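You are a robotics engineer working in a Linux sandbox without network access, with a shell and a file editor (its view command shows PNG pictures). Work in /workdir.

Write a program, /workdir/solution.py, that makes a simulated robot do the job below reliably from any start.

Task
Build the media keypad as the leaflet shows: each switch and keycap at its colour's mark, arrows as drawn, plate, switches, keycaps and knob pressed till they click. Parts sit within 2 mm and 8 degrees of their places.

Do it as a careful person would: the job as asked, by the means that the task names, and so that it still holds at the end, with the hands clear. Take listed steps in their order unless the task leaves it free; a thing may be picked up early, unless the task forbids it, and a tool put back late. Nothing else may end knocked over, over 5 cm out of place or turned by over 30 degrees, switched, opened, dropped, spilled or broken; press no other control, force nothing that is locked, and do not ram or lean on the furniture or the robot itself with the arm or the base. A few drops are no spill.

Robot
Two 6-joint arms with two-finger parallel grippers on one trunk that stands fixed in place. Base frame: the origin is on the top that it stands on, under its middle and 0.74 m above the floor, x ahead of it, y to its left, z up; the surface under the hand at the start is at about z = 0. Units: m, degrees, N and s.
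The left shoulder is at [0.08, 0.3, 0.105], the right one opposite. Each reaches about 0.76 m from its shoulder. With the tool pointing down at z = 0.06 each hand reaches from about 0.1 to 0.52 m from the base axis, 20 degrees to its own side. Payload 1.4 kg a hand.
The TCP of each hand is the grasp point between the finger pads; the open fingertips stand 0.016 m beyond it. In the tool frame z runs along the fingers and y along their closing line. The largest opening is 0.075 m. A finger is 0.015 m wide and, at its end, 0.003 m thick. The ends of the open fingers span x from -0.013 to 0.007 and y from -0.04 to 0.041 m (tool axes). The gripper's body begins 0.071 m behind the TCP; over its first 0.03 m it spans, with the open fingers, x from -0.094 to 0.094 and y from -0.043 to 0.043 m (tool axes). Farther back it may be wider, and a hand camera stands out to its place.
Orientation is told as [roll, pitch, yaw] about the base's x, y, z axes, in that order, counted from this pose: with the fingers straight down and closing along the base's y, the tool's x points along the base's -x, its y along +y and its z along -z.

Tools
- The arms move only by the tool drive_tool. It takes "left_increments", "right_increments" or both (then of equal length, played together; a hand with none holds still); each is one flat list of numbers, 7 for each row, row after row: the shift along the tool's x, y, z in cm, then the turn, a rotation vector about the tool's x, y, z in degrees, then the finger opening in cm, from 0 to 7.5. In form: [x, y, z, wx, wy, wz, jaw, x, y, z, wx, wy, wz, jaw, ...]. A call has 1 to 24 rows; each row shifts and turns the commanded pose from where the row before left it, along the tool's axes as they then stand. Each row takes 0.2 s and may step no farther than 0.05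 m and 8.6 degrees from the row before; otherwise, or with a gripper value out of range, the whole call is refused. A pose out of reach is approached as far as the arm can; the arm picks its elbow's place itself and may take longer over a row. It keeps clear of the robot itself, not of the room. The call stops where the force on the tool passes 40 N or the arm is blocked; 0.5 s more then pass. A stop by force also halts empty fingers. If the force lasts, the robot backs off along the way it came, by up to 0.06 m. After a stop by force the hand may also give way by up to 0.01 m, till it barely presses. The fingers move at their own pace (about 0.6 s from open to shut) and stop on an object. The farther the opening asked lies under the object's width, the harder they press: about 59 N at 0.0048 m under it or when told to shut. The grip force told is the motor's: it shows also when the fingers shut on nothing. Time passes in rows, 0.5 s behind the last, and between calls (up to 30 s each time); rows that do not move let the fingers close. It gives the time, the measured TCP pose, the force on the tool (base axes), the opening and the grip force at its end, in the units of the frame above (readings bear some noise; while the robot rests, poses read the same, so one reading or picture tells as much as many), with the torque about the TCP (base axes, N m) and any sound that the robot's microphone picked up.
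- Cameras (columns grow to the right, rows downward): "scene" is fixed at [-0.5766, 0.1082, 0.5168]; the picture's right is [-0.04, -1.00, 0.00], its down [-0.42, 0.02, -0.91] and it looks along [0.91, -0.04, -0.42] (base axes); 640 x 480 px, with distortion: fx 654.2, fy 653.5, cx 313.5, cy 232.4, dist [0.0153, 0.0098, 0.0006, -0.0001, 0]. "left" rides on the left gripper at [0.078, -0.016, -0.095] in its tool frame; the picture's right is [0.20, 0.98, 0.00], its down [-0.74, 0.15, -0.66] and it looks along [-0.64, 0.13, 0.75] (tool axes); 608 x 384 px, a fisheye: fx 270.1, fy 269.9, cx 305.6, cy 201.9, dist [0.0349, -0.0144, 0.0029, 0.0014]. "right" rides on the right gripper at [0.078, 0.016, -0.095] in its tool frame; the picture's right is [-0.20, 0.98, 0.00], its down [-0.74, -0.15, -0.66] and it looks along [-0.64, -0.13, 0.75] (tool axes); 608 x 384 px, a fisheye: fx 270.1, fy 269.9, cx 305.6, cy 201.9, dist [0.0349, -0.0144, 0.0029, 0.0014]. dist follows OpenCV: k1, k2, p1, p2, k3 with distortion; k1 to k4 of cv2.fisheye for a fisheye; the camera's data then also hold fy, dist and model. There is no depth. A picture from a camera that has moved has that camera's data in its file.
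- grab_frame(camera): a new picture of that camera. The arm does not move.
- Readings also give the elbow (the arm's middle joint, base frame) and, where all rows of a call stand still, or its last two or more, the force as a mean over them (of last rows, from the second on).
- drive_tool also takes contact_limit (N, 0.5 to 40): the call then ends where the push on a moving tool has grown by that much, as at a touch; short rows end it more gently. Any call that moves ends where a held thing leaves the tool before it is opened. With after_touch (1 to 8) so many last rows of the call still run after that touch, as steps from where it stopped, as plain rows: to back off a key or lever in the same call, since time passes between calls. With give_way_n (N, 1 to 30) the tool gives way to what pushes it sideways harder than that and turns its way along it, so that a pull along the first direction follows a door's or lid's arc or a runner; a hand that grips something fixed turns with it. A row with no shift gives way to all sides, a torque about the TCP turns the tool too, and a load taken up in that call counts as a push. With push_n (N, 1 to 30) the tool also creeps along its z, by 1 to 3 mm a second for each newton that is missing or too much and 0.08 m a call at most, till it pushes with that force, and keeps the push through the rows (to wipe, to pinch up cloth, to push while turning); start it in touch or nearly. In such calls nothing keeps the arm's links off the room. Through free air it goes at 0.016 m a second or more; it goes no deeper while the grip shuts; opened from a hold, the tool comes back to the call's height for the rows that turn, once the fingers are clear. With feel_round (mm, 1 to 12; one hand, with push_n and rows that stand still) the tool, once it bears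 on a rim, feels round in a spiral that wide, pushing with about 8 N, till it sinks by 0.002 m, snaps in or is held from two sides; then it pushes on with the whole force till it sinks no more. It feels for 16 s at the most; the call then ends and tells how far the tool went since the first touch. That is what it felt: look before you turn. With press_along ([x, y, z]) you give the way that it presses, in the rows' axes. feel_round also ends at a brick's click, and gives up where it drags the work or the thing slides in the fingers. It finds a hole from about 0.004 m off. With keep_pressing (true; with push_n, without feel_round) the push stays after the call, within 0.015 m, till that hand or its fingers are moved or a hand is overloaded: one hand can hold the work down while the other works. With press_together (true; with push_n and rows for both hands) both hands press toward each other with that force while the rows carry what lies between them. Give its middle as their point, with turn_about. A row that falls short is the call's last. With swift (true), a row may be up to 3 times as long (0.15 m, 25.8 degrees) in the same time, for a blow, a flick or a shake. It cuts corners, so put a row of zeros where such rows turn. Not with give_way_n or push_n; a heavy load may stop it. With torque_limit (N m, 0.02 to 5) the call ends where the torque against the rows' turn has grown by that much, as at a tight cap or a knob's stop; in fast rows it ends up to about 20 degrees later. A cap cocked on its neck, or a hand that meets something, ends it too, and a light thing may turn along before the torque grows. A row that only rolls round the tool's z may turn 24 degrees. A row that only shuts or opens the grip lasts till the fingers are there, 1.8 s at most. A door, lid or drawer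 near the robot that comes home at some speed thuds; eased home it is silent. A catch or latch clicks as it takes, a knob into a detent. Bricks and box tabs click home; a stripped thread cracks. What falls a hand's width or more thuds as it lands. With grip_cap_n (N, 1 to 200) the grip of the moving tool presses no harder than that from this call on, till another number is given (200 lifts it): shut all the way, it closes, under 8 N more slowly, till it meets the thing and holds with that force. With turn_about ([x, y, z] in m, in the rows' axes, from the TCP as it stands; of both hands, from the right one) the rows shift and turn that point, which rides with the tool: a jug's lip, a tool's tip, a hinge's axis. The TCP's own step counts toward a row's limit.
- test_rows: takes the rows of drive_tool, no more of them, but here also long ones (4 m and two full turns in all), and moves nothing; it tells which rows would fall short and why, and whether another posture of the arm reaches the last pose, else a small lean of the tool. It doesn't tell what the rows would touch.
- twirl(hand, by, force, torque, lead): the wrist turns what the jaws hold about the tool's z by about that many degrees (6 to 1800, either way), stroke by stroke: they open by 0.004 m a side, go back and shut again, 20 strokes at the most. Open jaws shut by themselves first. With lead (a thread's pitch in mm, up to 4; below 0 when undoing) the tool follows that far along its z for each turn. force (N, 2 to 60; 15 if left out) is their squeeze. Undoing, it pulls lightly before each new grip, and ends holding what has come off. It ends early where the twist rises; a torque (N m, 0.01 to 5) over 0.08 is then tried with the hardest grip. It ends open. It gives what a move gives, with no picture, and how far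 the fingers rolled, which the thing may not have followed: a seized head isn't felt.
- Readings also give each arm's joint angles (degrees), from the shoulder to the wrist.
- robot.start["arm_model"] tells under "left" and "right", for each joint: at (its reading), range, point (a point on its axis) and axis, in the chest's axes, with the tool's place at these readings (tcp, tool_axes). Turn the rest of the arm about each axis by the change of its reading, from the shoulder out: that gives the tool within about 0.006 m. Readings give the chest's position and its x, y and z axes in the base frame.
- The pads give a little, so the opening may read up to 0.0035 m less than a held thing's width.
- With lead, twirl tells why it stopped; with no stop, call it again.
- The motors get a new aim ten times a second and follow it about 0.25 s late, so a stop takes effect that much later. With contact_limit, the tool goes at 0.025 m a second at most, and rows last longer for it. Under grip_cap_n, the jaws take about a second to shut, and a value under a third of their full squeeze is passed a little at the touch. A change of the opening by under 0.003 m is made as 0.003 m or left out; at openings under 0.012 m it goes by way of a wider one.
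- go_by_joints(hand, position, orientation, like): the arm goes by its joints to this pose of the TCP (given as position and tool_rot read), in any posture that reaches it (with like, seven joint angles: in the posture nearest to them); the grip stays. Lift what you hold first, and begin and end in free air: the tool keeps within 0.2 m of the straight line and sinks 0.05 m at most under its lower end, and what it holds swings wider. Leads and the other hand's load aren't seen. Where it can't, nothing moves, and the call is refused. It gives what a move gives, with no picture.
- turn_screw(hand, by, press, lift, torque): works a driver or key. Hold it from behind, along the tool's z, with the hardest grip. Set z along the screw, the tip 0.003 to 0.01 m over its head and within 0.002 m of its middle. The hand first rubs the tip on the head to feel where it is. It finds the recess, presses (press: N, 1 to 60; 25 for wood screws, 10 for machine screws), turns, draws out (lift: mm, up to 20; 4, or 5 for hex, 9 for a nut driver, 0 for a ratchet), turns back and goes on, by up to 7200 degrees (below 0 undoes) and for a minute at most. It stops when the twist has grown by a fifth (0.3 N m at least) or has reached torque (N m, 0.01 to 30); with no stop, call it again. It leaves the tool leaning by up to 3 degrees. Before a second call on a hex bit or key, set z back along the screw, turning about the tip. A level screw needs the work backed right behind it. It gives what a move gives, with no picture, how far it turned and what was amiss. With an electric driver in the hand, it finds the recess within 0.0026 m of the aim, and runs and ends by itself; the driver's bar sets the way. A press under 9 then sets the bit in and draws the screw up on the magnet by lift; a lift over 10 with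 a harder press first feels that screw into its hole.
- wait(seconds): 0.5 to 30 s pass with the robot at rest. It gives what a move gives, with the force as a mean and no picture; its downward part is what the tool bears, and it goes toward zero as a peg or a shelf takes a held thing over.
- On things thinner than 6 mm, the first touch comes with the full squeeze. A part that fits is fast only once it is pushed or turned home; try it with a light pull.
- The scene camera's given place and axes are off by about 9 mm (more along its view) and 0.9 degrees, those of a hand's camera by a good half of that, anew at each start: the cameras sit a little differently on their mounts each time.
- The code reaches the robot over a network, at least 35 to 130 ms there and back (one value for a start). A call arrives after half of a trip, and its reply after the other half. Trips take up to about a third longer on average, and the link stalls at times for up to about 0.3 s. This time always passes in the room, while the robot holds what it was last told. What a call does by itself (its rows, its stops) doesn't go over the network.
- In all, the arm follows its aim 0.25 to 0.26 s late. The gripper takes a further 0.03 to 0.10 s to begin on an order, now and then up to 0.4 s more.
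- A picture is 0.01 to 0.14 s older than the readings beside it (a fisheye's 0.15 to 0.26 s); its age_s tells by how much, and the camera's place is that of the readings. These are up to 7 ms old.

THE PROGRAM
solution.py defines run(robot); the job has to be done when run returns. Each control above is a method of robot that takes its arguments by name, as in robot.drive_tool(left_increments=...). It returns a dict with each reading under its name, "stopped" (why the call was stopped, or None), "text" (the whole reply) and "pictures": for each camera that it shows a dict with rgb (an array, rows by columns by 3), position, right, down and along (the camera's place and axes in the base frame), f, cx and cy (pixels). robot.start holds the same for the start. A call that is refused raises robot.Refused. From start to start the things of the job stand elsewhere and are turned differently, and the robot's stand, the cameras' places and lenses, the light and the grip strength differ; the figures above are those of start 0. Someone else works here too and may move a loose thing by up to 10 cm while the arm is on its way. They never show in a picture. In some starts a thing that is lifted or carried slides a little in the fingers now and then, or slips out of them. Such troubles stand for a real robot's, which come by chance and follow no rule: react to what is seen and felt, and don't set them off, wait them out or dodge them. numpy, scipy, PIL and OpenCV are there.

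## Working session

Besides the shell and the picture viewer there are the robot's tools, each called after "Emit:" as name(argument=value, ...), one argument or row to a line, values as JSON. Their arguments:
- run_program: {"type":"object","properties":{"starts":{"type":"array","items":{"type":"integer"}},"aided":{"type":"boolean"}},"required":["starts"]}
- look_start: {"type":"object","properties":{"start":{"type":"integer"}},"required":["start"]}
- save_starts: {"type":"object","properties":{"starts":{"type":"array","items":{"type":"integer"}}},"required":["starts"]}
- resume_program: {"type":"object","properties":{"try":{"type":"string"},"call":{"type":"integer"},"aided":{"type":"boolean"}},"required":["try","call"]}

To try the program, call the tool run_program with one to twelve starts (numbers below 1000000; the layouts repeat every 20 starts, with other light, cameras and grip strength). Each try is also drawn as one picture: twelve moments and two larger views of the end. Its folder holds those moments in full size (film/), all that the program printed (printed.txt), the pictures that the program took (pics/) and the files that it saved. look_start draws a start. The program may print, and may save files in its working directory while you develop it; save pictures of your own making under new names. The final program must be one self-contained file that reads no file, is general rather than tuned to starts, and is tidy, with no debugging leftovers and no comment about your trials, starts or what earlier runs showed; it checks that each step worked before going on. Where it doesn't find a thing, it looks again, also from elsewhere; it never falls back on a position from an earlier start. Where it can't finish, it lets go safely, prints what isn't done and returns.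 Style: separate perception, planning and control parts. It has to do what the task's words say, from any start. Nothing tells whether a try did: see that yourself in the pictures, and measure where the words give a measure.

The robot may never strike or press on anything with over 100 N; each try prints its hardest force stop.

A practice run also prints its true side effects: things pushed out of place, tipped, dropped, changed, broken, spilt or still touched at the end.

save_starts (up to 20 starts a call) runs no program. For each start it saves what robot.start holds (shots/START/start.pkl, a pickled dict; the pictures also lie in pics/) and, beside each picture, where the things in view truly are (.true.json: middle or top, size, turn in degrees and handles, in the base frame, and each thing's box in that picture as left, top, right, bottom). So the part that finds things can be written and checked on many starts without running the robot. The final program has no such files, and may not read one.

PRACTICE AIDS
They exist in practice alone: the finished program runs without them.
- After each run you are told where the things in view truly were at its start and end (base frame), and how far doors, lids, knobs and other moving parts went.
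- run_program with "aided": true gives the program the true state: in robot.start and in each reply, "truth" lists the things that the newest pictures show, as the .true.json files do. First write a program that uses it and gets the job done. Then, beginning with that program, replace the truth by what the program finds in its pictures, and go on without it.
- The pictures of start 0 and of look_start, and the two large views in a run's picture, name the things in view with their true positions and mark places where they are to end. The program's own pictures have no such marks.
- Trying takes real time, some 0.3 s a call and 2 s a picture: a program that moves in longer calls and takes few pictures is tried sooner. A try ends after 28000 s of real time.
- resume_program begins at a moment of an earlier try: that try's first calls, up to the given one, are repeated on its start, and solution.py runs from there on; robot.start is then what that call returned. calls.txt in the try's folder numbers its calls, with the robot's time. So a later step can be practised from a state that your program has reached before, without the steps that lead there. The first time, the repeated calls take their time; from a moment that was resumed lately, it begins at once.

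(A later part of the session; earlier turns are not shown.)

Emit:
run_program(
  starts=[103,120,122,139,126,127,128,130,131,132,134,135],
  aided=true,
)

```text
start 103: the program ran to its end; ended at 876 s after 713 calls; force stops 0; side effects: none; picture: runs/025_start103/film.png
truly, at the start (base frame, m): keypad case middle [0.298, 0.229, 0.012], turned -25.0 degrees; circuit board middle [0.537, 0.144, 0.01], turned 40.0 degrees; switch plate middle [0.507, 0.231, 0.016], turned -129.0 degrees; red key switch middle [0.173, -0.039, 0.014], turned -135.0 degrees; yellow key switch middle [0.38, 0.054, 0.009], turned 91.0 degrees; green key switch middle [0.205, -0.105, 0.009], turned 176.0 degrees; blue key switch middle [0.256, -0.023, 0.009], turned 44.0 degrees; purple key switch middle [0.197, -0.015, 0.014], turned -135.0 degrees; red keycap middle [0.176, 0.186, 0.006], turned -136.0 degrees; yellow keycap middle [0.108, -0.045, 0.006], turned -146.0 degrees; green keycap middle [0.287, 0.008, 0.006], turned 21.0 degrees; blue keycap middle [0.032, -0.097, 0.006], turned 142.0 degrees; purple keycap middle [0.215, 0.136, 0.006], turned -179.0 degrees; volume knob middle [0.429, 0.039, 0.008], turned 17.0 degrees; board rest middle [0.452, 0.339, 0.007], turned -135.0 degrees; computer mouse middle [0.307, -0.386, 0.019], turned -120.0 degrees
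truly, at the end (base frame, m): keypad case middle [0.298, 0.229, 0.012], turned -25.0 degrees; circuit board middle [0.298, 0.229, 0.025], turned -25.0 degrees; switch plate middle [0.298, 0.229, 0.019], turned -25.0 degrees; yellow key switch middle [0.261, 0.246, 0.023], turned 155.0 degrees; red keycap middle [0.24, 0.256, 0.034], turned 65.0 degrees; yellow keycap middle [0.261, 0.246, 0.034], turned -24.0 degrees; green keycap middle [0.282, 0.237, 0.034], turned -25.0 degrees; blue keycap middle [0.303, 0.227, 0.034], turned -25.0 degrees; purple keycap middle [0.324, 0.217, 0.034], turned 155.0 degrees; volume knob middle [0.35, 0.204, 0.031], turned 136.0 degrees; computer mouse middle [0.307, -0.386, 0.019], turned -120.0 degrees; board rest middle [0.452, 0.339, 0.007], turned -135.0 degrees; switch holder middle [0.197, -0.014, 0.004], turned -135.0 degrees; plate rest middle [0.507, 0.231, 0.007], turned -129.0 degrees
Trying again: the fingers did not close on the red key switch as they should.
The keypad is built.
cpu 67 calls 714

start 120: the program ran to its end; ended at 851 s after 707 calls; force stops 0; side effects: none; picture: runs/025_start120/film.png
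truly, at the start (base frame, m): keypad case middle [0.371, 0.094, 0.012], turned -58.0 degrees; circuit board middle [0.298, 0.303, 0.01], turned -109.0 degrees; switch plate middle [0.521, 0.183, 0.016], turned -116.0 degrees; red key switch middle [0.372, -0.048, 0.009], turned 75.0 degrees; yellow key switch middle [0.336, 0.007, 0.009], turned -16.0 degrees; green key switch middle [0.2, -0.087, 0.009], turned -148.0 degrees; blue key switch middle [0.293, -0.009, 0.009], turned -56.0 degrees; purple key switch middle [0.156, 0.024, 0.009], turned 88.0 degrees; red keycap middle [0.139, 0.121, 0.006], turned -179.0 degrees; yellow keycap middle [0.035, 0.092, 0.006], turned -155.0 degrees; green keycap middle [0.213, 0.157, 0.006], turned -26.0 degrees; blue keycap middle [0.171, -0.167, 0.006], turned 175.0 degrees; purple keycap middle [0.202, 0.06, 0.006], turned -126.0 degrees; volume knob middle [0.278, 0.076, 0.008], turned -132.0 degrees; board rest middle [0.473, 0.297, 0.007], turned -153.0 degrees; computer mouse middle [0.272, -0.421, 0.019], turned -120.0 degrees
truly, at the end (base frame, m): keypad case middle [0.371, 0.093, 0.012], turned -58.0 degrees; circuit board middle [0.371, 0.094, 0.025], turned -58.0 degrees; switch plate middle [0.371, 0.093, 0.019], turned -58.0 degrees; red key switch middle [0.338, 0.148, 0.023], turned 123.0 degrees; yellow key switch middle [0.35, 0.128, 0.023], turned 32.0 degrees; green key switch middle [0.362, 0.109, 0.023], turned 122.0 degrees; blue key switch middle [0.374, 0.089, 0.023], turned -58.0 degrees; purple key switch middle [0.386, 0.07, 0.023], turned 32.0 degrees; red keycap middle [0.338, 0.148, 0.034], turned 123.0 degrees; yellow keycap middle [0.35, 0.128, 0.034], turned -58.0 degrees; green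 keycap middle [0.362, 0.109, 0.034], turned -57.0 degrees; blue keycap middle [0.374, 0.089, 0.034], turned -58.0 degrees; purple keycap middle [0.386, 0.07, 0.034], turned 122.0 degrees; volume knob middle [0.402, 0.044, 0.031], turned 170.0 degrees; computer mouse middle [0.272, -0.421, 0.019], turned -120.0 degrees; switch holder middle [0.162, -0.05, 0.004], turned -135.0 degrees
Trying again: the blue keycap does not lie as it did.
The keypad is built.
cpu 69 calls 708

start 122: the program ran to its end; ended at 863 s after 710 calls; force stops 0; side effects: none; picture: runs/025_start122/film.png
truly, at the start (base frame, m): keypad case middle [0.318, 0.135, 0.012], turned -65.0 degrees; circuit board middle [0.336, 0.31, 0.012], turned 143.0 degrees; switch plate middle [0.504, 0.28, 0.016], turned -135.0 degrees; red key switch middle [0.22, -0.182, 0.009], turned -47.0 degrees; yellow key switch middle [0.19, 0.129, 0.009], turned 38.0 degrees; green key switch middle [0.104, -0.149, 0.009], turned -38.0 degrees; blue key switch middle [0.137, 0.055, 0.009], turned 112.0 degrees; purple key switch middle [0.306, 0.026, 0.009], turned 98.0 degrees; red keycap middle [0.156, 0.193, 0.006], turned 26.0 degrees; yellow keycap middle [0.168, 0.022, 0.006], turned -165.0 degrees; green keycap middle [0.127, 0.258, 0.006], turned 11.0 degrees; blue keycap middle [0.015, -0.137, 0.006], turned -109.0 degrees; purple keycap middle [0.067, -0.031, 0.006], turned -131.0 degrees; volume knob middle [0.268, -0.078, 0.008], turned -50.0 degrees; board rest middle [0.428, 0.339, 0.007], turned -105.0 degrees; plate rest middle [0.504, 0.28, 0.007], turned -135.0 degrees
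truly, at the end (base frame, m): keypad case middle [0.318, 0.135, 0.012], turned -65.0 degrees; circuit board middle [0.318, 0.135, 0.025], turned -65.0 degrees; switch plate middle [0.318, 0.135, 0.019], turned -65.0 degrees; red key switch middle [0.291, 0.193, 0.023], turned 25.0 degrees; blue key switch middle [0.32, 0.13, 0.023], turned 25.0 degrees; purple key switch middle [0.33, 0.11, 0.023], turned 115.0 degrees; red keycap middle [0.291, 0.193, 0.034], turned 25.0 degrees; yellow keycap middle [0.301, 0.172, 0.034], turned -64.0 degrees; green keycap middle [0.311, 0.151, 0.034], turned -65.0 degrees; blue keycap middle [0.32, 0.13, 0.034], turned -66.0 degrees; purple keycap middle [0.33, 0.11, 0.034], turned -155.0 degrees; volume knob middle [0.342, 0.083, 0.031], turned 48.0 degrees; computer mouse middle [0.272, -0.421, 0.019], turned -120.0 degrees; board rest middle [0.428, 0.339, 0.007], turned -105.0 degrees; switch holder middle [0.162, -0.05, 0.004], turned -135.0 degrees; plate rest middle [0.504, 0.28, 0.007], turned -135.0 degrees
The keypad is built.
cpu 64 calls 711

start 139: the program ran to its end; ended at 1133 s after 956 calls; force stops 1, the hardest at 40 N; side effects: none; picture: runs/025_start139/film.png
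truly, at the start (base frame, m): keypad case middle [0.227, -0.217, 0.012], turned 52.0 degrees; circuit board middle [0.282, -0.018, 0.01], turned 111.0 degrees; switch plate middle [0.171, -0.021, 0.016], turned -36.0 degrees; red key switch middle [0.514, -0.25, 0.009], turned -43.0 degrees; yellow key switch middle [0.36, -0.262, 0.009], turned 98.0 degrees; green key switch middle [0.519, -0.43, 0.009], turned 38.0 degrees; blue key switch middle [0.535, -0.187, 0.009], turned -100.0 degrees; purple key switch middle [0.474, -0.333, 0.014], turned -45.0 degrees; red keycap middle [0.368, -0.427, 0.006], turned 3.0 degrees; yellow keycap middle [0.333, -0.394, 0.006], turned -74.0 degrees; green keycap middle [0.296, -0.257, 0.006], turned 1.0 degrees; blue keycap middle [0.419, -0.492, 0.006], turned -16.0 degrees; purple keycap middle [0.401, -0.339, 0.006], turned 164.0 degrees; volume knob middle [0.412, -0.229, 0.008], turned 41.0 degrees; switch holder middle [0.474, -0.333, 0.004], turned -45.0 degrees; headphones middle [0.245, 0.363, 0.037], turned -57.0 degrees
truly, at the end (base frame, m): keypad case middle [0.226, -0.216, 0.012], turned 53.0 degrees; circuit board middle [0.225, -0.216, 0.025], turned 53.0 degrees; switch plate middle [0.226, -0.216, 0.019], turned 52.0 degrees; red key switch middle [0.186, -0.266, 0.023], turned 53.0 degrees; yellow key switch middle [0.201, -0.248, 0.023], turned -39.0 degrees; green key switch middle [0.215, -0.23, 0.023], turned 53.0 degrees; blue key switch middle [0.229, -0.212, 0.023], turned 52.0 degrees; purple key switch middle [0.243, -0.194, 0.023], turned -38.0 degrees; red keycap middle [0.186, -0.266, 0.034], turned 53.0 degrees; yellow keycap middle [0.201, -0.248, 0.034], turned 52.0 degrees; green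 keycap middle [0.215, -0.23, 0.034], turned 52.0 degrees; blue keycap middle [0.229, -0.212, 0.034], turned 52.0 degrees; purple keycap middle [0.243, -0.194, 0.034], turned 142.0 degrees; volume knob middle [0.26, -0.17, 0.031], turned 125.0 degrees; headphones middle [0.245, 0.363, 0.037], turned -57.0 degrees; board rest middle [0.121, -0.078, 0.007], turned -45.0 degrees
Trying again: the right hand does not follow its aim.
Trying again: the right hand does not follow its aim.
Trying again: the right hand does not follow its aim.
Trying again: the yellow key switch does not lie as it did.
Trying again: the fingers did not close on the green key switch as they should.
Trying again: the right hand does not follow its aim.
Trying again: there is no way to bring the blue keycap to its place.
The keypad is built.
cpu 92 calls 957

start 126: the program ran to its end; ended at 1161 s after 1012 calls; force stops 0; side effects: none; picture: runs/025_start126/film.png
truly, at the start (base frame, m): keypad case middle [0.389, 0.093, 0.012], turned 117.0 degrees; circuit board middle [0.221, 0.238, 0.01], turned 118.0 degrees; switch plate middle [0.514, 0.241, 0.016], turned -99.0 degrees; red key switch middle [0.209, 0.064, 0.009], turned 0.0 degrees; yellow key switch middle [0.295, 0.076, 0.009], turned -154.0 degrees; green key switch middle [0.151, -0.137, 0.009], turned -128.0 degrees; blue key switch middle [0.219, -0.006, 0.014], turned -134.0 degrees; purple key switch middle [0.195, -0.03, 0.014], turned -134.0 degrees; red keycap middle [0.107, 0.1, 0.006], turned -49.0 degrees; yellow keycap middle [0.264, -0.068, 0.006], turned 133.0 degrees; green keycap middle [0.103, 0.166, 0.006], turned 173.0 degrees; blue keycap middle [0.082, -0.093, 0.006],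 turned -165.0 degrees; purple keycap middle [0.173, 0.134, 0.006], turned 129.0 degrees; volume knob middle [0.339, -0.038, 0.008], turned -18.0 degrees; board rest middle [0.416, 0.303, 0.007], turned -135.0 degrees; plate rest middle [0.514, 0.241, 0.007], turned -99.0 degrees
truly, at the end (base frame, m): keypad case middle [0.389, 0.093, 0.012], turned 117.0 degrees; circuit board middle [0.389, 0.093, 0.025], turned 117.0 degrees; switch plate middle [0.389, 0.093, 0.019], turned 117.0 degrees; red key switch middle [0.418, 0.036, 0.023], turned -152.0 degrees; yellow key switch middle [0.408, 0.057, 0.023], turned -152.0 degrees; green key switch middle [0.397, 0.077, 0.023], turned -62.0 degrees; blue key switch middle [0.387, 0.098, 0.023], turned 117.0 degrees; purple key switch middle [0.376, 0.118, 0.023], turned 27.0 degrees; red keycap middle [0.418, 0.036, 0.034], turned -152.0 degrees; yellow keycap middle [0.408, 0.057, 0.034], turned 118.0 degrees; green keycap middle [0.397, 0.077, 0.034], turned 118.0 degrees; blue keycap middle [0.387, 0.098, 0.034], turned 118.0 degrees; purple keycap middle [0.376, 0.118, 0.034], turned -152.0 degrees; volume knob middle [0.362, 0.145, 0.031], turned 68.0 degrees; computer mouse middle [0.272, -0.421, 0.019], turned -120.0 degrees; board rest middle [0.416, 0.303, 0.007], turned -135.0 degrees
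Trying again: the circuit board slipped out of the fingers.
Trying again: the fingers did not close on the yellow key switch as they should.
Trying again: the green key switch does not go in.
Trying again: the green key switch has turned in the fingers.
Trying again: the fingers did not close on the purple key switch as they should.
Trying again: the fingers did not close on the purple key switch as they should.
The keypad is built.
cpu 86 calls 1013

start 127: the program ran to its end; ended at 923 s after 763 calls; force stops 0; side effects: none; picture: runs/025_start127/film.png
truly, at the start (base frame, m): keypad case middle [0.413, -0.042, 0.012], turned 115.0 degrees; circuit board middle [0.167, 0.445, 0.01], turned -43.0 degrees; switch plate middle [0.371, 0.341, 0.016], turned -69.0 degrees; red key switch middle [0.381, 0.08, 0.009], turned 136.0 degrees; yellow key switch middle [0.378, 0.146, 0.009], turned -20.0 degrees; green key switch middle [0.228, 0.052, 0.009], turned 36.0 degrees; blue key switch middle [0.163, 0.118, 0.009], turned -136.0 degrees; purple key switch middle [0.26, 0.087, 0.009], turned -84.0 degrees; red keycap middle [0.182, 0.052, 0.006], turned -46.0 degrees; yellow keycap middle [0.19, -0.025, 0.006], turned -96.0 degrees; green keycap middle [0.277, 0.302, 0.006], turned -49.0 degrees; blue keycap middle [0.232, -0.025, 0.006], turned -80.0 degrees; purple keycap middle [0.091, 0.105, 0.006], turned -76.0 degrees; volume knob middle [0.296, 0.164, 0.008], turned -44.0 degrees; plate rest middle [0.371, 0.341, 0.007], turned -69.0 degrees; leaflet middle [0.6, 0.315, 0.133], turned -84.0 degrees
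truly, at the end (base frame, m): keypad case middle [0.413, -0.043, 0.012], turned 115.0 degrees; circuit board middle [0.413, -0.042, 0.025], turned 115.0 degrees; switch plate middle [0.413, -0.043, 0.019], turned 115.0 degrees; red key switch middle [0.44, -0.101, 0.023], turned 115.0 degrees; yellow key switch middle [0.431, -0.08, 0.023], turned -64.0 degrees; green key switch middle [0.421, -0.059, 0.023], turned -155.0 degrees; blue key switch middle [0.411, -0.038, 0.023], turned -155.0 degrees; purple key switch middle [0.401, -0.017, 0.023], turned -155.0 degrees; red keycap middle [0.44, -0.101, 0.034], turned 114.0 degrees; yellow keycap middle [0.431, -0.08, 0.034], turned 114.0 degrees; green keycap middle [0.421, -0.059, 0.034], turned 115.0 degrees; blue keycap middle [0.411, -0.038, 0.034], turned 115.0 degrees; purple keycap middle [0.401, -0.017, 0.034], turned 24.0 degrees; volume knob middle [0.389, 0.01, 0.031], turned 69.0 degrees; plate rest middle [0.371, 0.341, 0.007], turned -69.0 degrees; board rest middle [0.226, 0.533, 0.007], turned -76.0 degrees
Trying again: the yellow key switch does not lie as it did.
The keypad is built.
cpu 72 calls 764

start 128: the program ran to its end; ended at 739 s after 661 calls; force stops 0; side effects: none; picture: runs/025_start128/film.png
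truly, at the start (base frame, m): keypad case middle [0.338, -0.114, 0.012], turned 15.0 degrees; circuit board middle [0.171, 0.061, 0.016], turned 6.0 degrees; switch plate middle [0.366, 0.095, 0.016], turned -83.0 degrees; red key switch middle [0.379, -0.416, 0.014], turned -101.0 degrees; yellow key switch middle [0.302, -0.303, 0.009], turned -97.0 degrees; green key switch middle [0.44, -0.447, 0.009], turned 127.0 degrees; blue key switch middle [0.391, -0.349, 0.014], turned -101.0 degrees; purple key switch middle [0.385, -0.383, 0.014], turned -101.0 degrees; red keycap middle [0.151, -0.228, 0.006], turned 71.0 degrees; yellow keycap middle [0.239, -0.286, 0.006], turned 25.0 degrees; green keycap middle [0.238, -0.193, 0.006], turned 132.0 degrees; blue keycap middle [0.363, -0.537, 0.006], turned 83.0 degrees; purple keycap middle [0.246, -0.416, 0.006], turned -28.0 degrees; volume knob middle [0.398, -0.199, 0.008], turned 101.0 degrees; switch holder middle [0.385, -0.383, 0.004], turned -101.0 degrees; headphones middle [0.63, 0.284, 0.037], turned -102.0 degrees
truly, at the end (base frame, m): keypad case middle [0.338, -0.114, 0.012], turned 15.0 degrees; circuit board middle [0.337, -0.114, 0.025], turned 15.0 degrees; switch plate middle [0.338, -0.114, 0.019], turned 15.0 degrees; red key switch middle [0.276, -0.13, 0.023], turned 14.0 degrees; yellow key switch middle [0.298, -0.124, 0.023], turned -165.0 degrees; green key switch middle [0.32, -0.119, 0.023], turned 105.0 degrees; blue key switch middle [0.343, -0.113, 0.023], turned 15.0 degrees; purple key switch middle [0.365, -0.107, 0.023], turned 15.0 degrees; red keycap middle [0.276, -0.13, 0.034], turned 104.0 degrees; yellow keycap middle [0.298, -0.124, 0.034], turned 14.0 degrees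; green keycap middle [0.32, -0.119, 0.034], turned 14.0 degrees; blue keycap middle [0.343, -0.113, 0.034], turned 14.0 degrees; purple keycap middle [0.365, -0.107, 0.034], turned 15.0 degrees; volume knob middle [0.393, -0.1, 0.031], turned 142.0 degrees; board rest middle [0.258, 0.142, 0.007], turned -77.0 degrees; switch holder middle [0.383, -0.382, 0.004], turned -101.0 degrees
The keypad is built.
cpu 56 calls 662

start 130: the program ran to its end; ended at 972 s after 741 calls; force stops 0; side effects: none; picture: runs/025_start130/film.png
truly, at the start (base frame, m): keypad case middle [0.276, 0.043, 0.012], turned 15.0 degrees; circuit board middle [0.182, 0.32, 0.01], turned -97.0 degrees; switch plate middle [0.344, 0.234, 0.016], turned -92.0 degrees; red key switch middle [0.171, -0.257, 0.009], turned 42.0 degrees; yellow key switch middle [0.348, -0.131, 0.009], turned 49.0 degrees; green key switch middle [0.404, -0.272, 0.009], turned -177.0 degrees; blue key switch middle [0.3, -0.137, 0.014], turned -90.0 degrees; purple key switch middle [0.353, -0.199, 0.009], turned 27.0 degrees; red keycap middle [0.093, -0.001, 0.006], turned -49.0 degrees; yellow keycap middle [0.213, -0.13, 0.006], turned -68.0 degrees; green keycap middle [0.23, -0.053, 0.006], turned 108.0 degrees; blue keycap middle [0.245, -0.283, 0.006], turned 128.0 degrees; purple keycap middle [0.358, -0.093, 0.006], turned -159.0 degrees; volume knob middle [0.332, -0.048, 0.008], turned 159.0 degrees; plate rest middle [0.344, 0.234, 0.007], turned -92.0 degrees; board rest middle [0.254, 0.262, 0.007], turned -71.0 degrees
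truly, at the end (base frame, m): keypad case middle [0.276, 0.043, 0.012], turned 15.0 degrees; circuit board middle [0.276, 0.044, 0.025], turned 15.0 degrees; switch plate middle [0.276, 0.043, 0.019], turned 15.0 degrees; red key switch middle [0.214, 0.027, 0.023], turned -165.0 degrees; yellow key switch middle [0.237, 0.032, 0.023], turned 14.0 degrees; green key switch middle [0.259, 0.038, 0.023], turned -76.0 degrees; blue key switch middle [0.281, 0.044, 0.023], turned -166.0 degrees; purple key switch middle [0.303, 0.05, 0.023], turned 104.0 degrees; red keycap middle [0.214, 0.027, 0.034], turned 16.0 degrees; yellow keycap middle [0.237, 0.032, 0.034], turned 14.0 degrees; green keycap middle [0.259, 0.038, 0.034], turned 15.0 degrees; blue keycap middle [0.281, 0.044, 0.034], turned 15.0 degrees; purple keycap middle [0.303, 0.05, 0.034], turned 105.0 degrees; volume knob middle [0.333, 0.058, 0.031], turned 121.0 degrees; board rest middle [0.254, 0.262, 0.007], turned -71.0 degrees; plate rest middle [0.344, 0.234, 0.007], turned -92.0 degrees
Trying again: the circuit board does not lie as it did.
The keypad is built.
cpu 82 calls 742

start 131: the program ran to its end; ended at 906 s after 780 calls; force stops 0; side effects: none; picture: runs/025_start131/film.png
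truly, at the start (base frame, m): keypad case middle [0.386, 0.095, 0.012], turned -29.0 degrees; circuit board middle [0.281, 0.299, 0.01], turned -20.0 degrees; switch plate middle [0.581, 0.253, 0.016], turned -156.0 degrees; red key switch middle [0.223, -0.037, 0.009], turned 144.0 degrees; yellow key switch middle [0.262, 0.178, 0.009], turned -21.0 degrees; green key switch middle [0.192, -0.135, 0.009], turned 23.0 degrees; blue key switch middle [0.205, -0.002, 0.014], turned -137.0 degrees; purple key switch middle [0.181, -0.025, 0.014], turned -137.0 degrees; red keycap middle [0.17, 0.101, 0.006], turned 134.0 degrees; green keycap middle [0.17, 0.253, 0.006], turned -34.0 degrees; blue keycap middle [0.229, -0.104, 0.006], turned -83.0 degrees; purple keycap middle [0.059, 0.149, 0.006], turned -113.0 degrees; volume knob middle [0.441, -0.02, 0.008], turned 131.0 degrees; board rest middle [0.452, 0.339, 0.007], turned -135.0 degrees; computer mouse middle [0.307, -0.386, 0.019], turned -120.0 degrees; plate rest middle [0.581, 0.253, 0.007], turned -156.0 degrees
truly, at the end (base frame, m): keypad case middle [0.387, 0.094, 0.012], turned -29.0 degrees; circuit board middle [0.387, 0.094, 0.025], turned -29.0 degrees; switch plate middle [0.387, 0.094, 0.019], turned -29.0 degrees; red key switch middle [0.331, 0.126, 0.023], turned -119.0 degrees; yellow key switch middle [0.351, 0.114, 0.023], turned -29.0 degrees; green key switch middle [0.371, 0.103, 0.023], turned -29.0 degrees; blue key switch middle [0.391, 0.092, 0.023], turned -30.0 degrees; purple key switch middle [0.411, 0.081, 0.023], turned -118.0 degrees; red keycap middle [0.331, 0.126, 0.034], turned 151.0 degrees; yellow keycap middle [0.351, 0.114, 0.034], turned -29.0 degrees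; green keycap middle [0.371, 0.103, 0.034], turned -29.0 degrees; blue keycap middle [0.391, 0.092, 0.034], turned -30.0 degrees; purple keycap middle [0.411, 0.081, 0.034], turned -120.0 degrees; volume knob middle [0.437, 0.066, 0.031], turned 130.0 degrees; computer mouse middle [0.307, -0.386, 0.019], turned -120.0 degrees; board rest middle [0.452, 0.339, 0.007], turned -135.0 degrees
Trying again: the left arm was stopped on its way.
Trying again: the left arm was stopped on its way.
Trying again: the left arm was stopped on its way.
The keypad is built.
cpu 69 calls 781

start 132: the program ran to its end; ended at 869 s after 713 calls; force stops 0; side effects: none; picture: runs/025_start132/film.png
truly, at the start (base frame, m): keypad case middle [0.365, 0.137, 0.012], turned -128.0 degrees; circuit board middle [0.293, 0.293, 0.01], turned -74.0 degrees; switch plate middle [0.537, 0.278, 0.016], turned -152.0 degrees; red key switch middle [0.234, -0.108, 0.009], turned 81.0 degrees; yellow key switch middle [0.239, 0.087, 0.009], turned 153.0 degrees; green key switch middle [0.184, -0.081, 0.009], turned 56.0 degrees; blue key switch middle [0.288, -0.004, 0.009], turned 18.0 degrees; purple key switch middle [0.224, -0.047, 0.009], turned 129.0 degrees; yellow keycap middle [0.082, 0.111, 0.006], turned -166.0 degrees; green keycap middle [0.196, 0.115, 0.006], turned 10.0 degrees; purple keycap middle [0.147, 0.147, 0.006], turned -113.0 degrees; volume knob middle [0.351, 0.033, 0.008], turned -113.0 degrees; board rest middle [0.452, 0.339, 0.007], turned -135.0 degrees; computer mouse middle [0.307, -0.386, 0.019], turned -120.0 degrees; plate rest middle [0.537, 0.278, 0.007], turned -152.0 degrees; leaflet middle [0.507, -0.011, 0.133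], turned -132.0 degrees
truly, at the end (base frame, m): keypad case middle [0.365, 0.137, 0.012], turned -128.0 degrees; circuit board middle [0.364, 0.137, 0.025], turned -128.0 degrees; switch plate middle [0.365, 0.137, 0.019], turned -128.0 degrees; red keycap middle [0.404, 0.188, 0.034], turned -128.0 degrees; yellow keycap middle [0.39, 0.17, 0.034], turned -128.0 degrees; green keycap middle [0.376, 0.152, 0.034], turned -128.0 degrees; blue keycap middle [0.362, 0.133, 0.034], turned -128.0 degrees; purple keycap middle [0.348, 0.115, 0.034], turned -38.0 degrees; volume knob middle [0.329, 0.091, 0.031], turned -91.0 degrees; computer mouse middle [0.307, -0.386, 0.019], turned -120.0 degrees; board rest middle [0.452, 0.339, 0.007], turned -135.0 degrees; switch holder middle [0.197, -0.015, 0.004], turned -135.0 degrees; plate rest middle [0.537, 0.278, 0.007], turned -152.0 degrees; leaflet middle [0.507, -0.011, 0.133], turned -132.0 degrees
The keypad is built.
cpu 65 calls 714

start 134: the program ran to its end; ended at 931 s after 748 calls; force stops 0; side effects: none; picture: runs/025_start134/film.png
truly, at the start (base frame, m): keypad case middle [0.254, 0.052, 0.012], turned -174.0 degrees; circuit board middle [0.251, 0.199, 0.02], turned 88.0 degrees; switch plate middle [0.308, 0.268, 0.016], turned -79.0 degrees; red key switch middle [0.356, -0.239, 0.014], turned -98.0 degrees; yellow key switch middle [0.371, -0.138, 0.014], turned -98.0 degrees; green key switch middle [0.179, -0.302, 0.009], turned 79.0 degrees; blue key switch middle [0.182, -0.032, 0.009], turned 18.0 degrees; purple key switch middle [0.361, -0.205, 0.014], turned -98.0 degrees; red keycap middle [0.249, -0.129, 0.006], turned -17.0 degrees; yellow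 keycap middle [0.163, -0.184, 0.006], turned -105.0 degrees; green keycap middle [0.305, -0.157, 0.006], turned 15.0 degrees; blue keycap middle [0.365, -0.357, 0.006], turned 163.0 degrees; purple keycap middle [0.244, -0.196, 0.006], turned -128.0 degrees; volume knob middle [0.247, -0.028, 0.008], turned 63.0 degrees; plate rest middle [0.308, 0.268, 0.007], turned -79.0 degrees; switch holder middle [0.361, -0.205, 0.004], turned -98.0 degrees
truly, at the end (base frame, m): keypad case middle [0.254, 0.052, 0.012], turned -174.0 degrees; circuit board middle [0.253, 0.052, 0.025], turned -174.0 degrees; switch plate middle [0.254, 0.052, 0.019], turned -174.0 degrees; red key switch middle [0.317, 0.059, 0.023], turned -174.0 degrees; yellow key switch middle [0.295, 0.056, 0.023], turned -174.0 degrees; green key switch middle [0.272, 0.054, 0.023], turned 5.0 degrees; blue key switch middle [0.249, 0.051, 0.023], turned 96.0 degrees; purple key switch middle [0.226, 0.049, 0.023], turned -175.0 degrees; red keycap middle [0.317, 0.059, 0.034], turned 7.0 degrees; yellow keycap middle [0.295, 0.056, 0.034], turned -174.0 degrees; green keycap middle [0.272, 0.054, 0.034], turned -174.0 degrees; blue keycap middle [0.249, 0.051, 0.034], turned -175.0 degrees; purple keycap middle [0.226, 0.049, 0.034], turned 96.0 degrees; volume knob middle [0.196, 0.046, 0.031], turned -86.0 degrees; board rest middle [0.22, 0.25, 0.007], turned -80.0 degrees; plate rest middle [0.308, 0.268, 0.007], turned -79.0 degrees
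Trying again: the circuit board does not lie as it did.
Trying again: the circuit board does not lie as it did.
Trying again: the fingers did not close on the circuit board as they should.
The keypad is built.
cpu 79 calls 749

start 135: the program ran to its end; ended at 783 s after 663 calls; force stops 0; side effects: none; picture: runs/025_start135/film.png
truly, at the start (base frame, m): keypad case middle [0.29, -0.115, 0.012], turned -42.0 degrees; circuit board middle [0.204, -0.146, 0.01], turned -39.0 degrees; switch plate middle [0.226, 0.107, 0.016], turned -29.0 degrees; red key switch middle [0.484, -0.114, 0.009], turned -129.0 degrees; yellow key switch middle [0.355, -0.047, 0.009], turned -153.0 degrees; green key switch middle [0.523, -0.31, 0.014], turned -45.0 degrees; blue key switch middle [0.457, -0.031, 0.009], turned -75.0 degrees; purple key switch middle [0.474, -0.262, 0.014], turned -45.0 degrees; red keycap middle [0.336, -0.319, 0.006], turned 50.0 degrees; yellow keycap middle [0.363, -0.392, 0.006], turned 106.0 degrees; green keycap middle [0.39, -0.245, 0.006], turned 151.0 degrees; blue keycap middle [0.409, -0.443, 0.006], turned -15.0 degrees; purple keycap middle [0.377, -0.338, 0.006], turned 113.0 degrees; volume knob middle [0.371, 0.01, 0.008], turned -160.0 degrees; switch holder middle [0.474, -0.262, 0.004], turned -45.0 degrees; headphones middle [0.245, 0.434, 0.037], turned -57.0 degrees
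truly, at the end (base frame, m): keypad case middle [0.29, -0.116, 0.012], turned -42.0 degrees; circuit board middle [0.289, -0.116, 0.025], turned -42.0 degrees; switch plate middle [0.29, -0.116, 0.019], turned -42.0 degrees; red key switch middle [0.242, -0.073, 0.023], turned 49.0 degrees; yellow key switch middle [0.259, -0.088, 0.023], turned -132.0 degrees; green key switch middle [0.276, -0.104, 0.023], turned 138.0 degrees; blue key switch middle [0.293, -0.119, 0.023], turned 139.0 degrees; purple key switch middle [0.311, -0.134, 0.023], turned -42.0 degrees; red keycap middle [0.242, -0.073, 0.034], turned -42.0 degrees; yellow keycap middle [0.259, -0.088, 0.034], turned -42.0 degrees; green keycap middle [0.276, -0.104, 0.034], turned -42.0 degrees; blue keycap middle [0.293, -0.119, 0.034], turned -41.0 degrees; purple keycap middle [0.311, -0.134, 0.034], turned -131.0 degrees; volume knob middle [0.332, -0.154, 0.031], turned -177.0 degrees; headphones middle [0.245, 0.434, 0.037], turned -57.0 degrees; plate rest middle [0.226, 0.107, 0.007], turned -29.0 degrees
Trying again: the circuit board slipped out of the fingers.
The keypad is built.
cpu 58 calls 664
```

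```bash
cd /workdir; cp -r src src_025; python dev/st.py 025; grep -n "HITCH\|STOP\|stopped\|reach" runs/025_start139/notes.txt | head -40; echo; grep -n "HITCH\|STOP\|stopped\|reach" runs/025_start131/notes.txt | head -40; cat dev/n.sh
```

```text
board held mean [-0.1  0.1  0.7 -0.4 -0.4  0. ] sd [0.7 0.2 2.  1.5 0.8 0.3] z range -0.4 7.2
   tries [(1, 10), (2, 2)] seated sd [0.4 0.9 0.5 1.  0.4 0.2]
   last 12 z pct [0.4 0.7 1.4 2.4 3.8] xy-offset rms [0.8 0.8]
   miss 2 z pct [4.6 4.8 5.8 6.7 6.9] xy-offset rms [1.1 1.3]
plate held mean [-0.2 -0.  -0.2  0.1 -0.1  0. ] sd [0.7 0.  0.8 0.4 0.2 0.2] z range -1.8 1.0
   tries [(1, 7), (2, 4), (3, 1)] seated sd [1.  0.8 0.8 0.5 0.2 0.1]
   last 12 z pct [1.4 1.6 2.3 2.9 3.2] xy-offset rms [1.1 0.6]
   miss 6 z pct [6.4 6.5 6.6 6.9 7.1] xy-offset rms [1.4 0.7]
sw held mean [-0.6 -0.   0.3  0.  -1.7 -0. ] sd [0.8 0.2 0.9 0.9 3.3 0.3] z range -1.8 3.7
   tries [(0, 3), (1, 52), (2, 6), (4, 1), (8, 1)] seated sd [0.3 0.4 0.8 1.  0.9 0.5]
   last 60 z pct [-0.4  0.3  0.8  1.6  3.1] xy-offset rms [0.6 0.4]
   miss 16 z pct [3.3 3.8 6.2 6.8 6.8] xy-offset rms [1.1 1.3]
cap held mean [ 0.1 -0.  -0.5  0.   1.7 -0. ] sd [0.6 0.1 0.6 0.6 0.8 0.3] z range -2.5 1.6
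   tries [(1, 60)] seated sd [0.7 0.2 0.8 0.7 1.  0.6]
   last 60 z pct [-0.8 -0.5  0.5  0.9  1.3] xy-offset rms [0.8 0.4]
knob held mean [ 0.  -0.1 -0.6  0.4  0.2 -0.1] sd [0.5 0.2 0.5 1.1 0.9 0.1] z range -1.6 0.2
   tries [(1, 10), (2, 2)] seated sd [0.5 0.5 1.3 2.4 3.  0.9]
   last 12 z pct [-0.1  0.6  2.2  3.2  3.8] xy-offset rms [1.1 0.8]
   miss 2 z pct [11.3 11.6 12.6 13.6 13.8] xy-offset rms [0.4 1.3]
133:[158 215] TEXT stopped in row 6 (right hand): the force on the tool passed its limit at 40 N (the readings are from after the stop); the commanded pose is now the measured one stops so far: 1, the hardest at 40 N | stopped in row 6 (right hand): the force on the tool passed its limit at 40 N (the readings are from after the stop); the commanded pose is now the measured one
220:[263 385] HITCH the right hand does not follow its aim
239:[291 414] HITCH the right hand does not follow its aim
252:[308 433] HITCH the right hand does not follow its aim
253:[308 433] leg red key switch right cost 25.68 0.0 tilt 14.33 to [300.   0.   0.] STOPOVER
322:[404 533] leg yellow key switch right cost 25.55 0.0 tilt 3.16 to [300. -50.   0.] STOPOVER
336:[420 555] HITCH the yellow key switch does not lie as it did
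424:[555 699] HITCH the fingers did not close on the green key switch as they should
562:[707 865] HITCH the right hand does not follow its aim
652:[814 975] leg blue keycap right cost 156.44 132.54 tilt 45.0 to [300.   0.   0.] STOPOVER
653:[814 975] HITCH there is no way to bring the blue keycap to its place

65:[92 125] leg switch plate left cost 52.25 3.6 tilt 30.0 to [  30.  -150.     0.1] STOPOVER
78:[109 142] leg switch plate left cost 103.34 0.0 tilt 30.08 to [  30.  -150.     0.1] STOPOVER
88:[134 174] TEXT None left hand out of reach, approached as far as the arm can: row 1 (row 1: the arm would meet the robot's body; short by 0.004 m and 1.0 degrees)
89:[135 175] HITCH the left arm was stopped on its way
106:[154 200] TEXT None left hand out of reach, approached as far as the arm can: row 1 (row 1: the arm would meet the robot's body; short by 0.005 m and 1.0 degrees)
107:[155 201] HITCH the left arm was stopped on its way
119:[162 212] leg switch plate left cost 94.31 73.45 tilt 30.0 to [330.  320.    0.1] STOPOVER
121:[163 219] TEXT None left hand out of reach, approached as far as the arm can: row 24 (row 24: the arm would meet the robot's body; short by 0.008 m and 3.0 degrees) | the left forearm leant on something, up to 7 N
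123:[165 223] TEXT None left hand out of reach, approached as far as the arm can: row 11 (row 11: the arm would meet the robot's body; short by 0.019 m and 5.0 degrees) | the left forearm leant on something, up to 11 N
126:[168 230] TEXT None left hand out of reach, approached as far as the arm can: row 1 (row 1: the arm would meet the robot's body; short by 0.012 m and 4.0 degrees) | the left forearm leant on something, up to 7 N
128:[170 231] HITCH the left arm was stopped on its way
129:[170 231] leg switch plate right cost 94.77 70.06 tilt 30.0 to [300.  -70.    0.1] STOPOVER
132:[174 244] TEXT None right hand out of reach, approached as far as the arm can: row 21 (row 21: the arm would meet the robot's body; short by 0.007 m and 3.0 degrees)
140:[197 269] leg switch plate right cost 23.69 0.0 tilt 30.22 to [300.  -70.    0.1] STOPOVER
473:[562 670] leg green keycap left cost 20.04 0.64 tilt 0.0 to [300.  50.   0.] STOPOVER
486:[581 690] leg green keycap left cost 20.0 0.0 tilt 0.84 to [300.  50.   0.] STOPOVER
568:[666 781] leg purple keycap right cost 38.26 10.37 tilt 30.0 to [300.   0.   0.] STOPOVER
578:[686 804] leg purple keycap right cost 27.99 0.0 tilt 28.37 to [300.   0.   0.] STOPOVER
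#!/bin/bash
# n.sh RUN k0 k1 [extra exclude pattern]
awk -v a=$2 -v b=$3 '{k=substr($1,2)+0} k>=a&&k<=b' /workdir/runs/$1/notes.txt | grep -v "${4:-fit \|route\|press\|guess\|arrow\|viewpoint}" | sed 's/  */ /g; s/key switch/sw/; s/keycap/cap/; s/circuit //; s/switch plate/plate/; s/keypad case/case/' | cut -c1-170
```

```bash
cd /workdir; dev/n.sh 025_start139 120 255 | head -120; awk 'NR>=60 && NR<=142' runs/025_start131/notes.txt | grep -v "fit \|guess" | cut -c1-200
```

```text
[122 165] GRIP plate 51.2 [-0.03 0.26 0.07]
[125 167] HELD plate 51.2 [-0.1 -0.1 -0.2 0.9 0. 0.2]
[125 167] leg plate right cost 1.6 0.0 tilt 15.03 to [ 220.48 -218.93 16.8 ] SEAT
[142 192] TRY plate [0. 0.] True [-0.7 0.5 2.9 0.7 2.2 0.2] F [-2.7 1.4 3. ]
[146 196] TEXT None heard: snap
[152 201] SEATED plate (True, True) [ 0.3 0.5 -1.1 -1.4 -0.2 0.1] [ 226. -216. 19.] yaw 52 tilt 0
[156 206] FOUND red cap [ 368.9 -427.6 -0. ] yaw 6 tilt 2 | true [ 368. -427. 6.] yaw 3 tilt 0
[156 206] FOUND blue cap [ 421.6 -494.4 5.6] yaw 169 tilt 90 | true [ 419. -492. 6.] yaw -16 tilt 0
[158 215] TEXT stopped in row 6 (right hand): the force on the tool passed its limit at 40 N (the readings are from after the stop); the commanded pose is now the measure
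[209 303] LEAFLET (array([392., 378.]), 47, 'centre', array([458., 448.])) 36.94 | true [550. 63. 133.] yaw -39 tilt 0
[232 343] LEAFLET (array([485., -21.]), 52, 'centre', array([544., 55.])) 50.8 | true [550. 63. 133.] yaw -39 tilt 0
[236 353] FOUND red sw [ 512. -245.4 3.5] yaw -42 tilt 3 | true [ 514. -250. 9.] yaw -43 tilt 0
[236 353] FOUND volume knob [ 411.2 -226.8 5.7] yaw 4 tilt 2 | true [ 412. -229. 8.] yaw 41 tilt 0
[236 353] leg red sw right cost 21.03 1.2 tilt 15.0 to [ 183.29 -271.91 13.21] SEAT
[241 361] FOUND blue sw [ 529.8 -183.1 4.9] yaw -8 tilt 2 | true [ 535. -187. 9.] yaw -100 tilt 0
[241 361] FOUND purple sw [ 474. -333.4 3.9] yaw -43 tilt 2 | true [ 474. -333. 14.] yaw -45 tilt 0
[248 369] GRIP red sw 14.3 [-1.28 -0.81 -0.66]
[251 371] HELD red sw 14.3 [-1.3 -0.1 -0. 0.2 -1.1 -0.7]
[251 371] leg red sw right cost 12.83 0.0 tilt 13.92 to [ 182.74 -272.62 13.42] SEAT
[255 377] FOUND green cap [ 290.6 -259.5 1.2] yaw 4 tilt 1 | true [ 296. -257. 6.] yaw 1 tilt 0
[83 118] TRY circuit board [0. 0.] True [-1.2 -0.8  1.7 -0.   1.   0.1] F [-3.9  3.   0.6]
[84 119]   press 6.0 [-0.5 -0.7  7.7] 0
[92 125] SEATED circuit board (True, False) [ 0.4 -1.2  0.  -0.1 -0.8  0. ] [387.  94.  25.] yaw -29 tilt 0
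[92 125] leg switch plate left cost 52.25 3.6 tilt 30.0 to [  30.  -150.     0.1] STOPOVER
[93 126] route left [  8.09  44.67  57.25  54.79 106.6   32.24] costs [3.24]
[106 139] GRIP switch plate 50.8 [-0.4  -0.71 -1.11]
[109 142] HELD switch plate 50.8 [-1.3 -0.  -1.2  0.3  0.1 -0.2]
[109 142] leg switch plate left cost 103.34 0.0 tilt 30.08 to [  30.  -150.     0.1] STOPOVER
[109 142] route left [ 98.95  43.98  57.24  85.14 119.64 103.49] costs [3.47]
[121 158] leg switch plate left cost 11.63 10.79 tilt 0.0 to [386.64  94.07  17.01] SEAT
[122 159] route left [ 98.14  41.41  60.84  79.01  90.   -78.4 ] costs [5.92]
[134 174] TEXT None left hand out of reach, approached as far as the arm can: row 1 (row 1: the arm would meet the robot's body; short by 0.004 m and 1.0 degrees)
[135 175] HITCH the left arm was stopped on its way
[135 175] viewpoint [205.98   0.29  10.  ] left 0.43
[137 177] route left [58.89 13.28 91.23 77.66 90.27 32.2 ] costs [2.]
[142 186] FOUND switch plate [  29.2 -150.7    0.2] yaw -180 tilt 0 | true [  30. -149.    2.] yaw 180 tilt 0
[142 186] FOUND red keycap [168.5 100.6   1.4] yaw 43 tilt 2 | true [170. 101.   6.] yaw 134 tilt 0
[142 186] FOUND yellow keycap [118.6 108.    2.6] yaw -148 tilt 1 | true [120. 109.   6.] yaw -149 tilt 0
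[142 186] leg switch plate left cost 22.27 21.43 tilt 0.0 to [387.07  94.84  17.  ] SEAT
[142 186] route left [ 98.    42.04  60.33  79.09  89.95 -78.24] costs [2.04]
[154 200] TEXT None left hand out of reach, approached as far as the arm can: row 1 (row 1: the arm would meet the robot's body; short by 0.005 m and 1.0 degrees)
[155 201] HITCH the left arm was stopped on its way
[155 201] viewpoint [222.07 -34.47  10.  ] left 0.76
[157 204] route left [59.32 21.93 79.56 80.56 90.04 32.79] costs [2.11]
[162 212] FOUND switch plate [  28.3 -149.3   -0.2] yaw 180 tilt 0 | true [  30. -149.    2.] yaw 180 tilt 0
[162 212] FOUND red key switch [220.1 -37.4   2.3] yaw 54 tilt 1 | true [223. -37.   9.] yaw 144 tilt 0
[162 212] FOUND blue key switch [203.3  -2.5   6.4] yaw 44 tilt 3 | true [205.  -2.  14.] yaw -137 tilt 0
[162 212] leg switch plate left cost 94.31 73.45 tilt 30.0 to [330.  320.    0.1] STOPOVER
[162 212] route left [108.28  51.73  52.29  86.84 117.85 -66.14] costs [3.29]
[163 219] TEXT None left hand out of reach, approached as far as the arm can: row 24 (row 24: the arm would meet the robot's body; short by 0.008 m and 3.0 degrees) | the left forearm leant on somethi
[164 220] route left [108.28  51.73  52.29  86.84 117.85 -66.14] costs [5.98]
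[165 223] TEXT None left hand out of reach, approached as far as the arm can: row 11 (row 11: the arm would meet the robot's body; short by 0.019 m and 5.0 degrees) | the left forearm leant on somethi
[166 224] TEXT None the left forearm leant on something, up to 6 N
[166 224] route left [108.28  51.73  52.29  86.84 117.85 -66.14] costs [4.46]
[168 230] TEXT None left hand out of reach, approached as far as the arm can: row 1 (row 1: the arm would meet the robot's body; short by 0.012 m and 4.0 degrees) | the left forearm leant on something
[169 231] TEXT None the left forearm leant on something, up to 4 N
[170 231] HITCH the left arm was stopped on its way
[170 231] leg switch plate right cost 94.77 70.06 tilt 30.0 to [300.  -70.    0.1] STOPOVER
[170 231] route left [  0. -20. 115.  82.  90.   0.] costs [3.67]
[173 240] route right [137.13   1.25 130.9   69.55 109.82 -38.37] costs [4.33]
[174 244] TEXT None right hand out of reach, approached as far as the arm can: row 21 (row 21: the arm would meet the robot's body; short by 0.007 m and 3.0 degrees)
[175 245] route right [137.13   1.25 130.9   69.55 109.82 -38.37] costs [4.19]
[194 266] GRIP switch plate 51.0 [ 0.97 -0.72  1.62]
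[197 269] HELD switch plate 51.0 [-1.9 -0.1  1.   0.3 -0.2 -0.1]
[197 269] leg switch plate right cost 23.69 0.0 tilt 30.22 to [300.  -70.    0.1] STOPOVER
[197 269] route right [ 23.83  -0.03 131.09  35.9   63.65 114.  ] costs [2.52]
```

View /workdir/runs/025_start131/film.png

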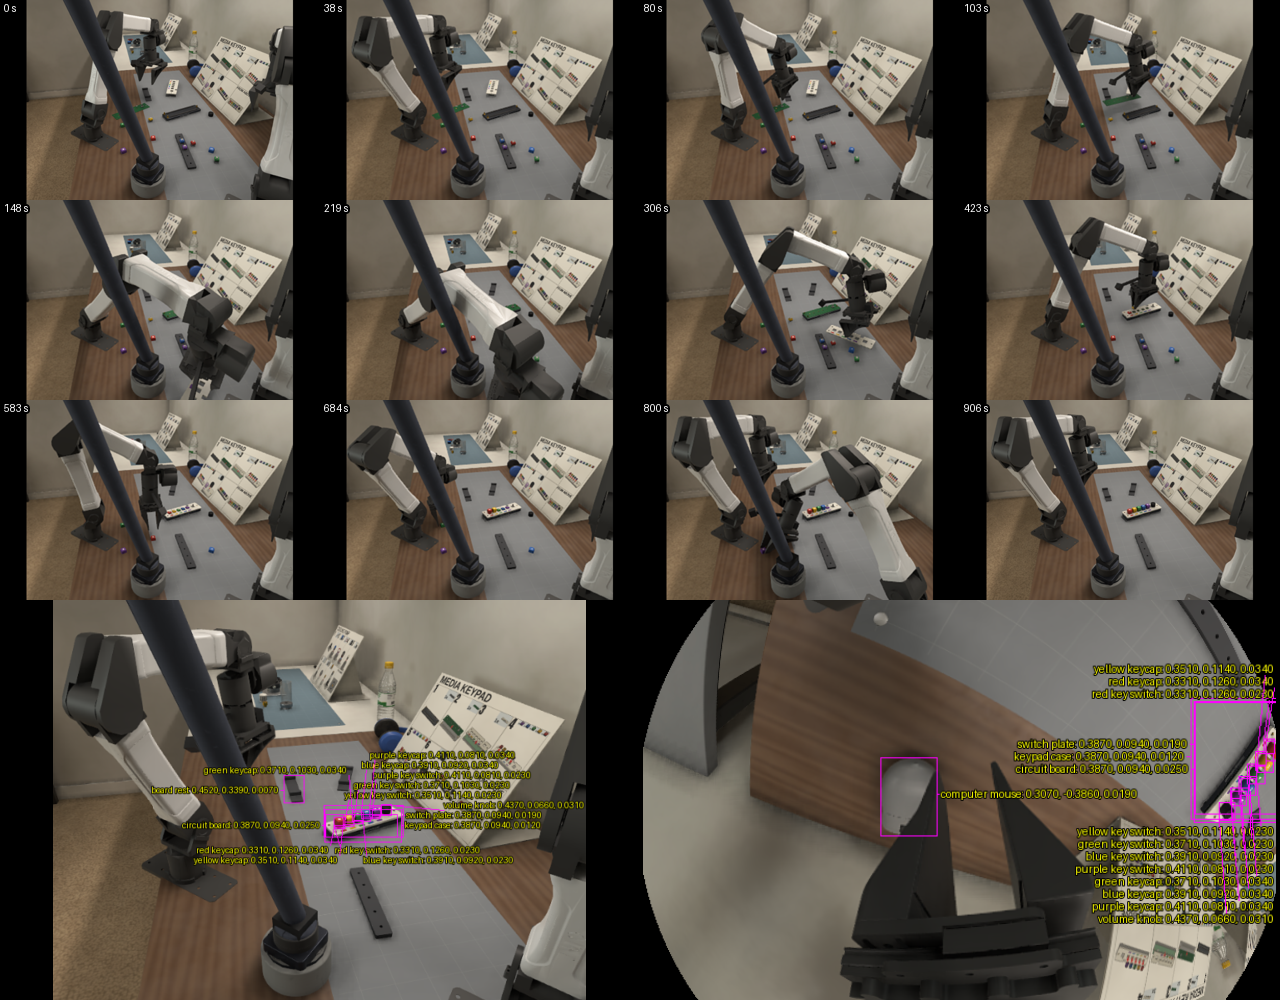

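```bash
cd /workdir; for r in 020 021 022 023 024 025; do grep -H -o "the [a-z]* [a-z ]* leant on[^|]*" runs/${r}_*/notes.txt | sed 's/runs.//; s/.notes.txt//' | awk -F: '{a[$1]=a[$1] " |" $2} END{for(k in a) print k, a[k]}' | sed 's/ on something, up to//g' | cut -c1-250; done; echo; grep -h "TEXT" runs/02[2-5]_*/notes.txt | sed 's/^\[[0-9 ]*\] TEXT//; s/[0-9.]\+/N/g' | cut -c1-200 | sort | uniq -c | sort -rn | head -40
```

```text
020_start72  |the left forearm leant 4 N
023_start99  |the left forearm leant 6 N
025_start131  |the left forearm leant 7 N |the left forearm leant 11 N |the left forearm leant 6 N |the left forearm leant 7 N |the left forearm leant 4 N
025_start139  |the right forearm leant 7 N

    561  None heard: snap
    551  None head pan, tilt: [N, N]
     26  None right hand out of reach, approached as far as the arm can: row N (row N: the arm would meet the robot's body; short by N m and N degrees)
     12  None head pan, tilt: [N, N] | heard: snap
     10  stopped in row N (left hand): the held thing left the tool; the commanded pose is now the measured one stopped in row N (left hand): the held thing left the tool; the commanded pose is now the measur
      6  None left hand out of reach, approached as far as the arm can: row N (row N: the arm would meet the robot's body; short by N m and N degrees)
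      3  None the left forearm leant on something, up to N N
      3  None left hand out of reach, approached as far as the arm can: row N (row N: the arm would meet the robot's body; short by N m and N degrees) | the left forearm leant on something, up to N N
      2  None heard: snap, snap
      2  None heard: pop
      1  stopped in row N (right hand): the held thing left the tool; the commanded pose is now the measured one stopped in row N (right hand): the held thing left the tool; the commanded pose is now the meas
      1  stopped in row N (right hand): the held thing left the tool; the commanded pose is now the measured one heard: thud | stopped in row N (right hand): the held thing left the tool; the commanded pose i
      1  stopped in row N (right hand): the force on the tool passed its limit at N N (the readings are from after the stop); the commanded pose is now the measured one stops so far: N, the hardest at N N | s
      1  stopped in row N (left hand): the held thing left the tool; the commanded pose is now the measured one heard: thud | stopped in row N (left hand): the held thing left the tool; the commanded pose is 
      1  stopped in row N (left hand): the force on the tool passed its limit at N N (the readings are from after the stop); the commanded pose is now the measured one heard: snap | stops so far: N, the harde
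      1  None the right forearm leant on something, up to N N
```

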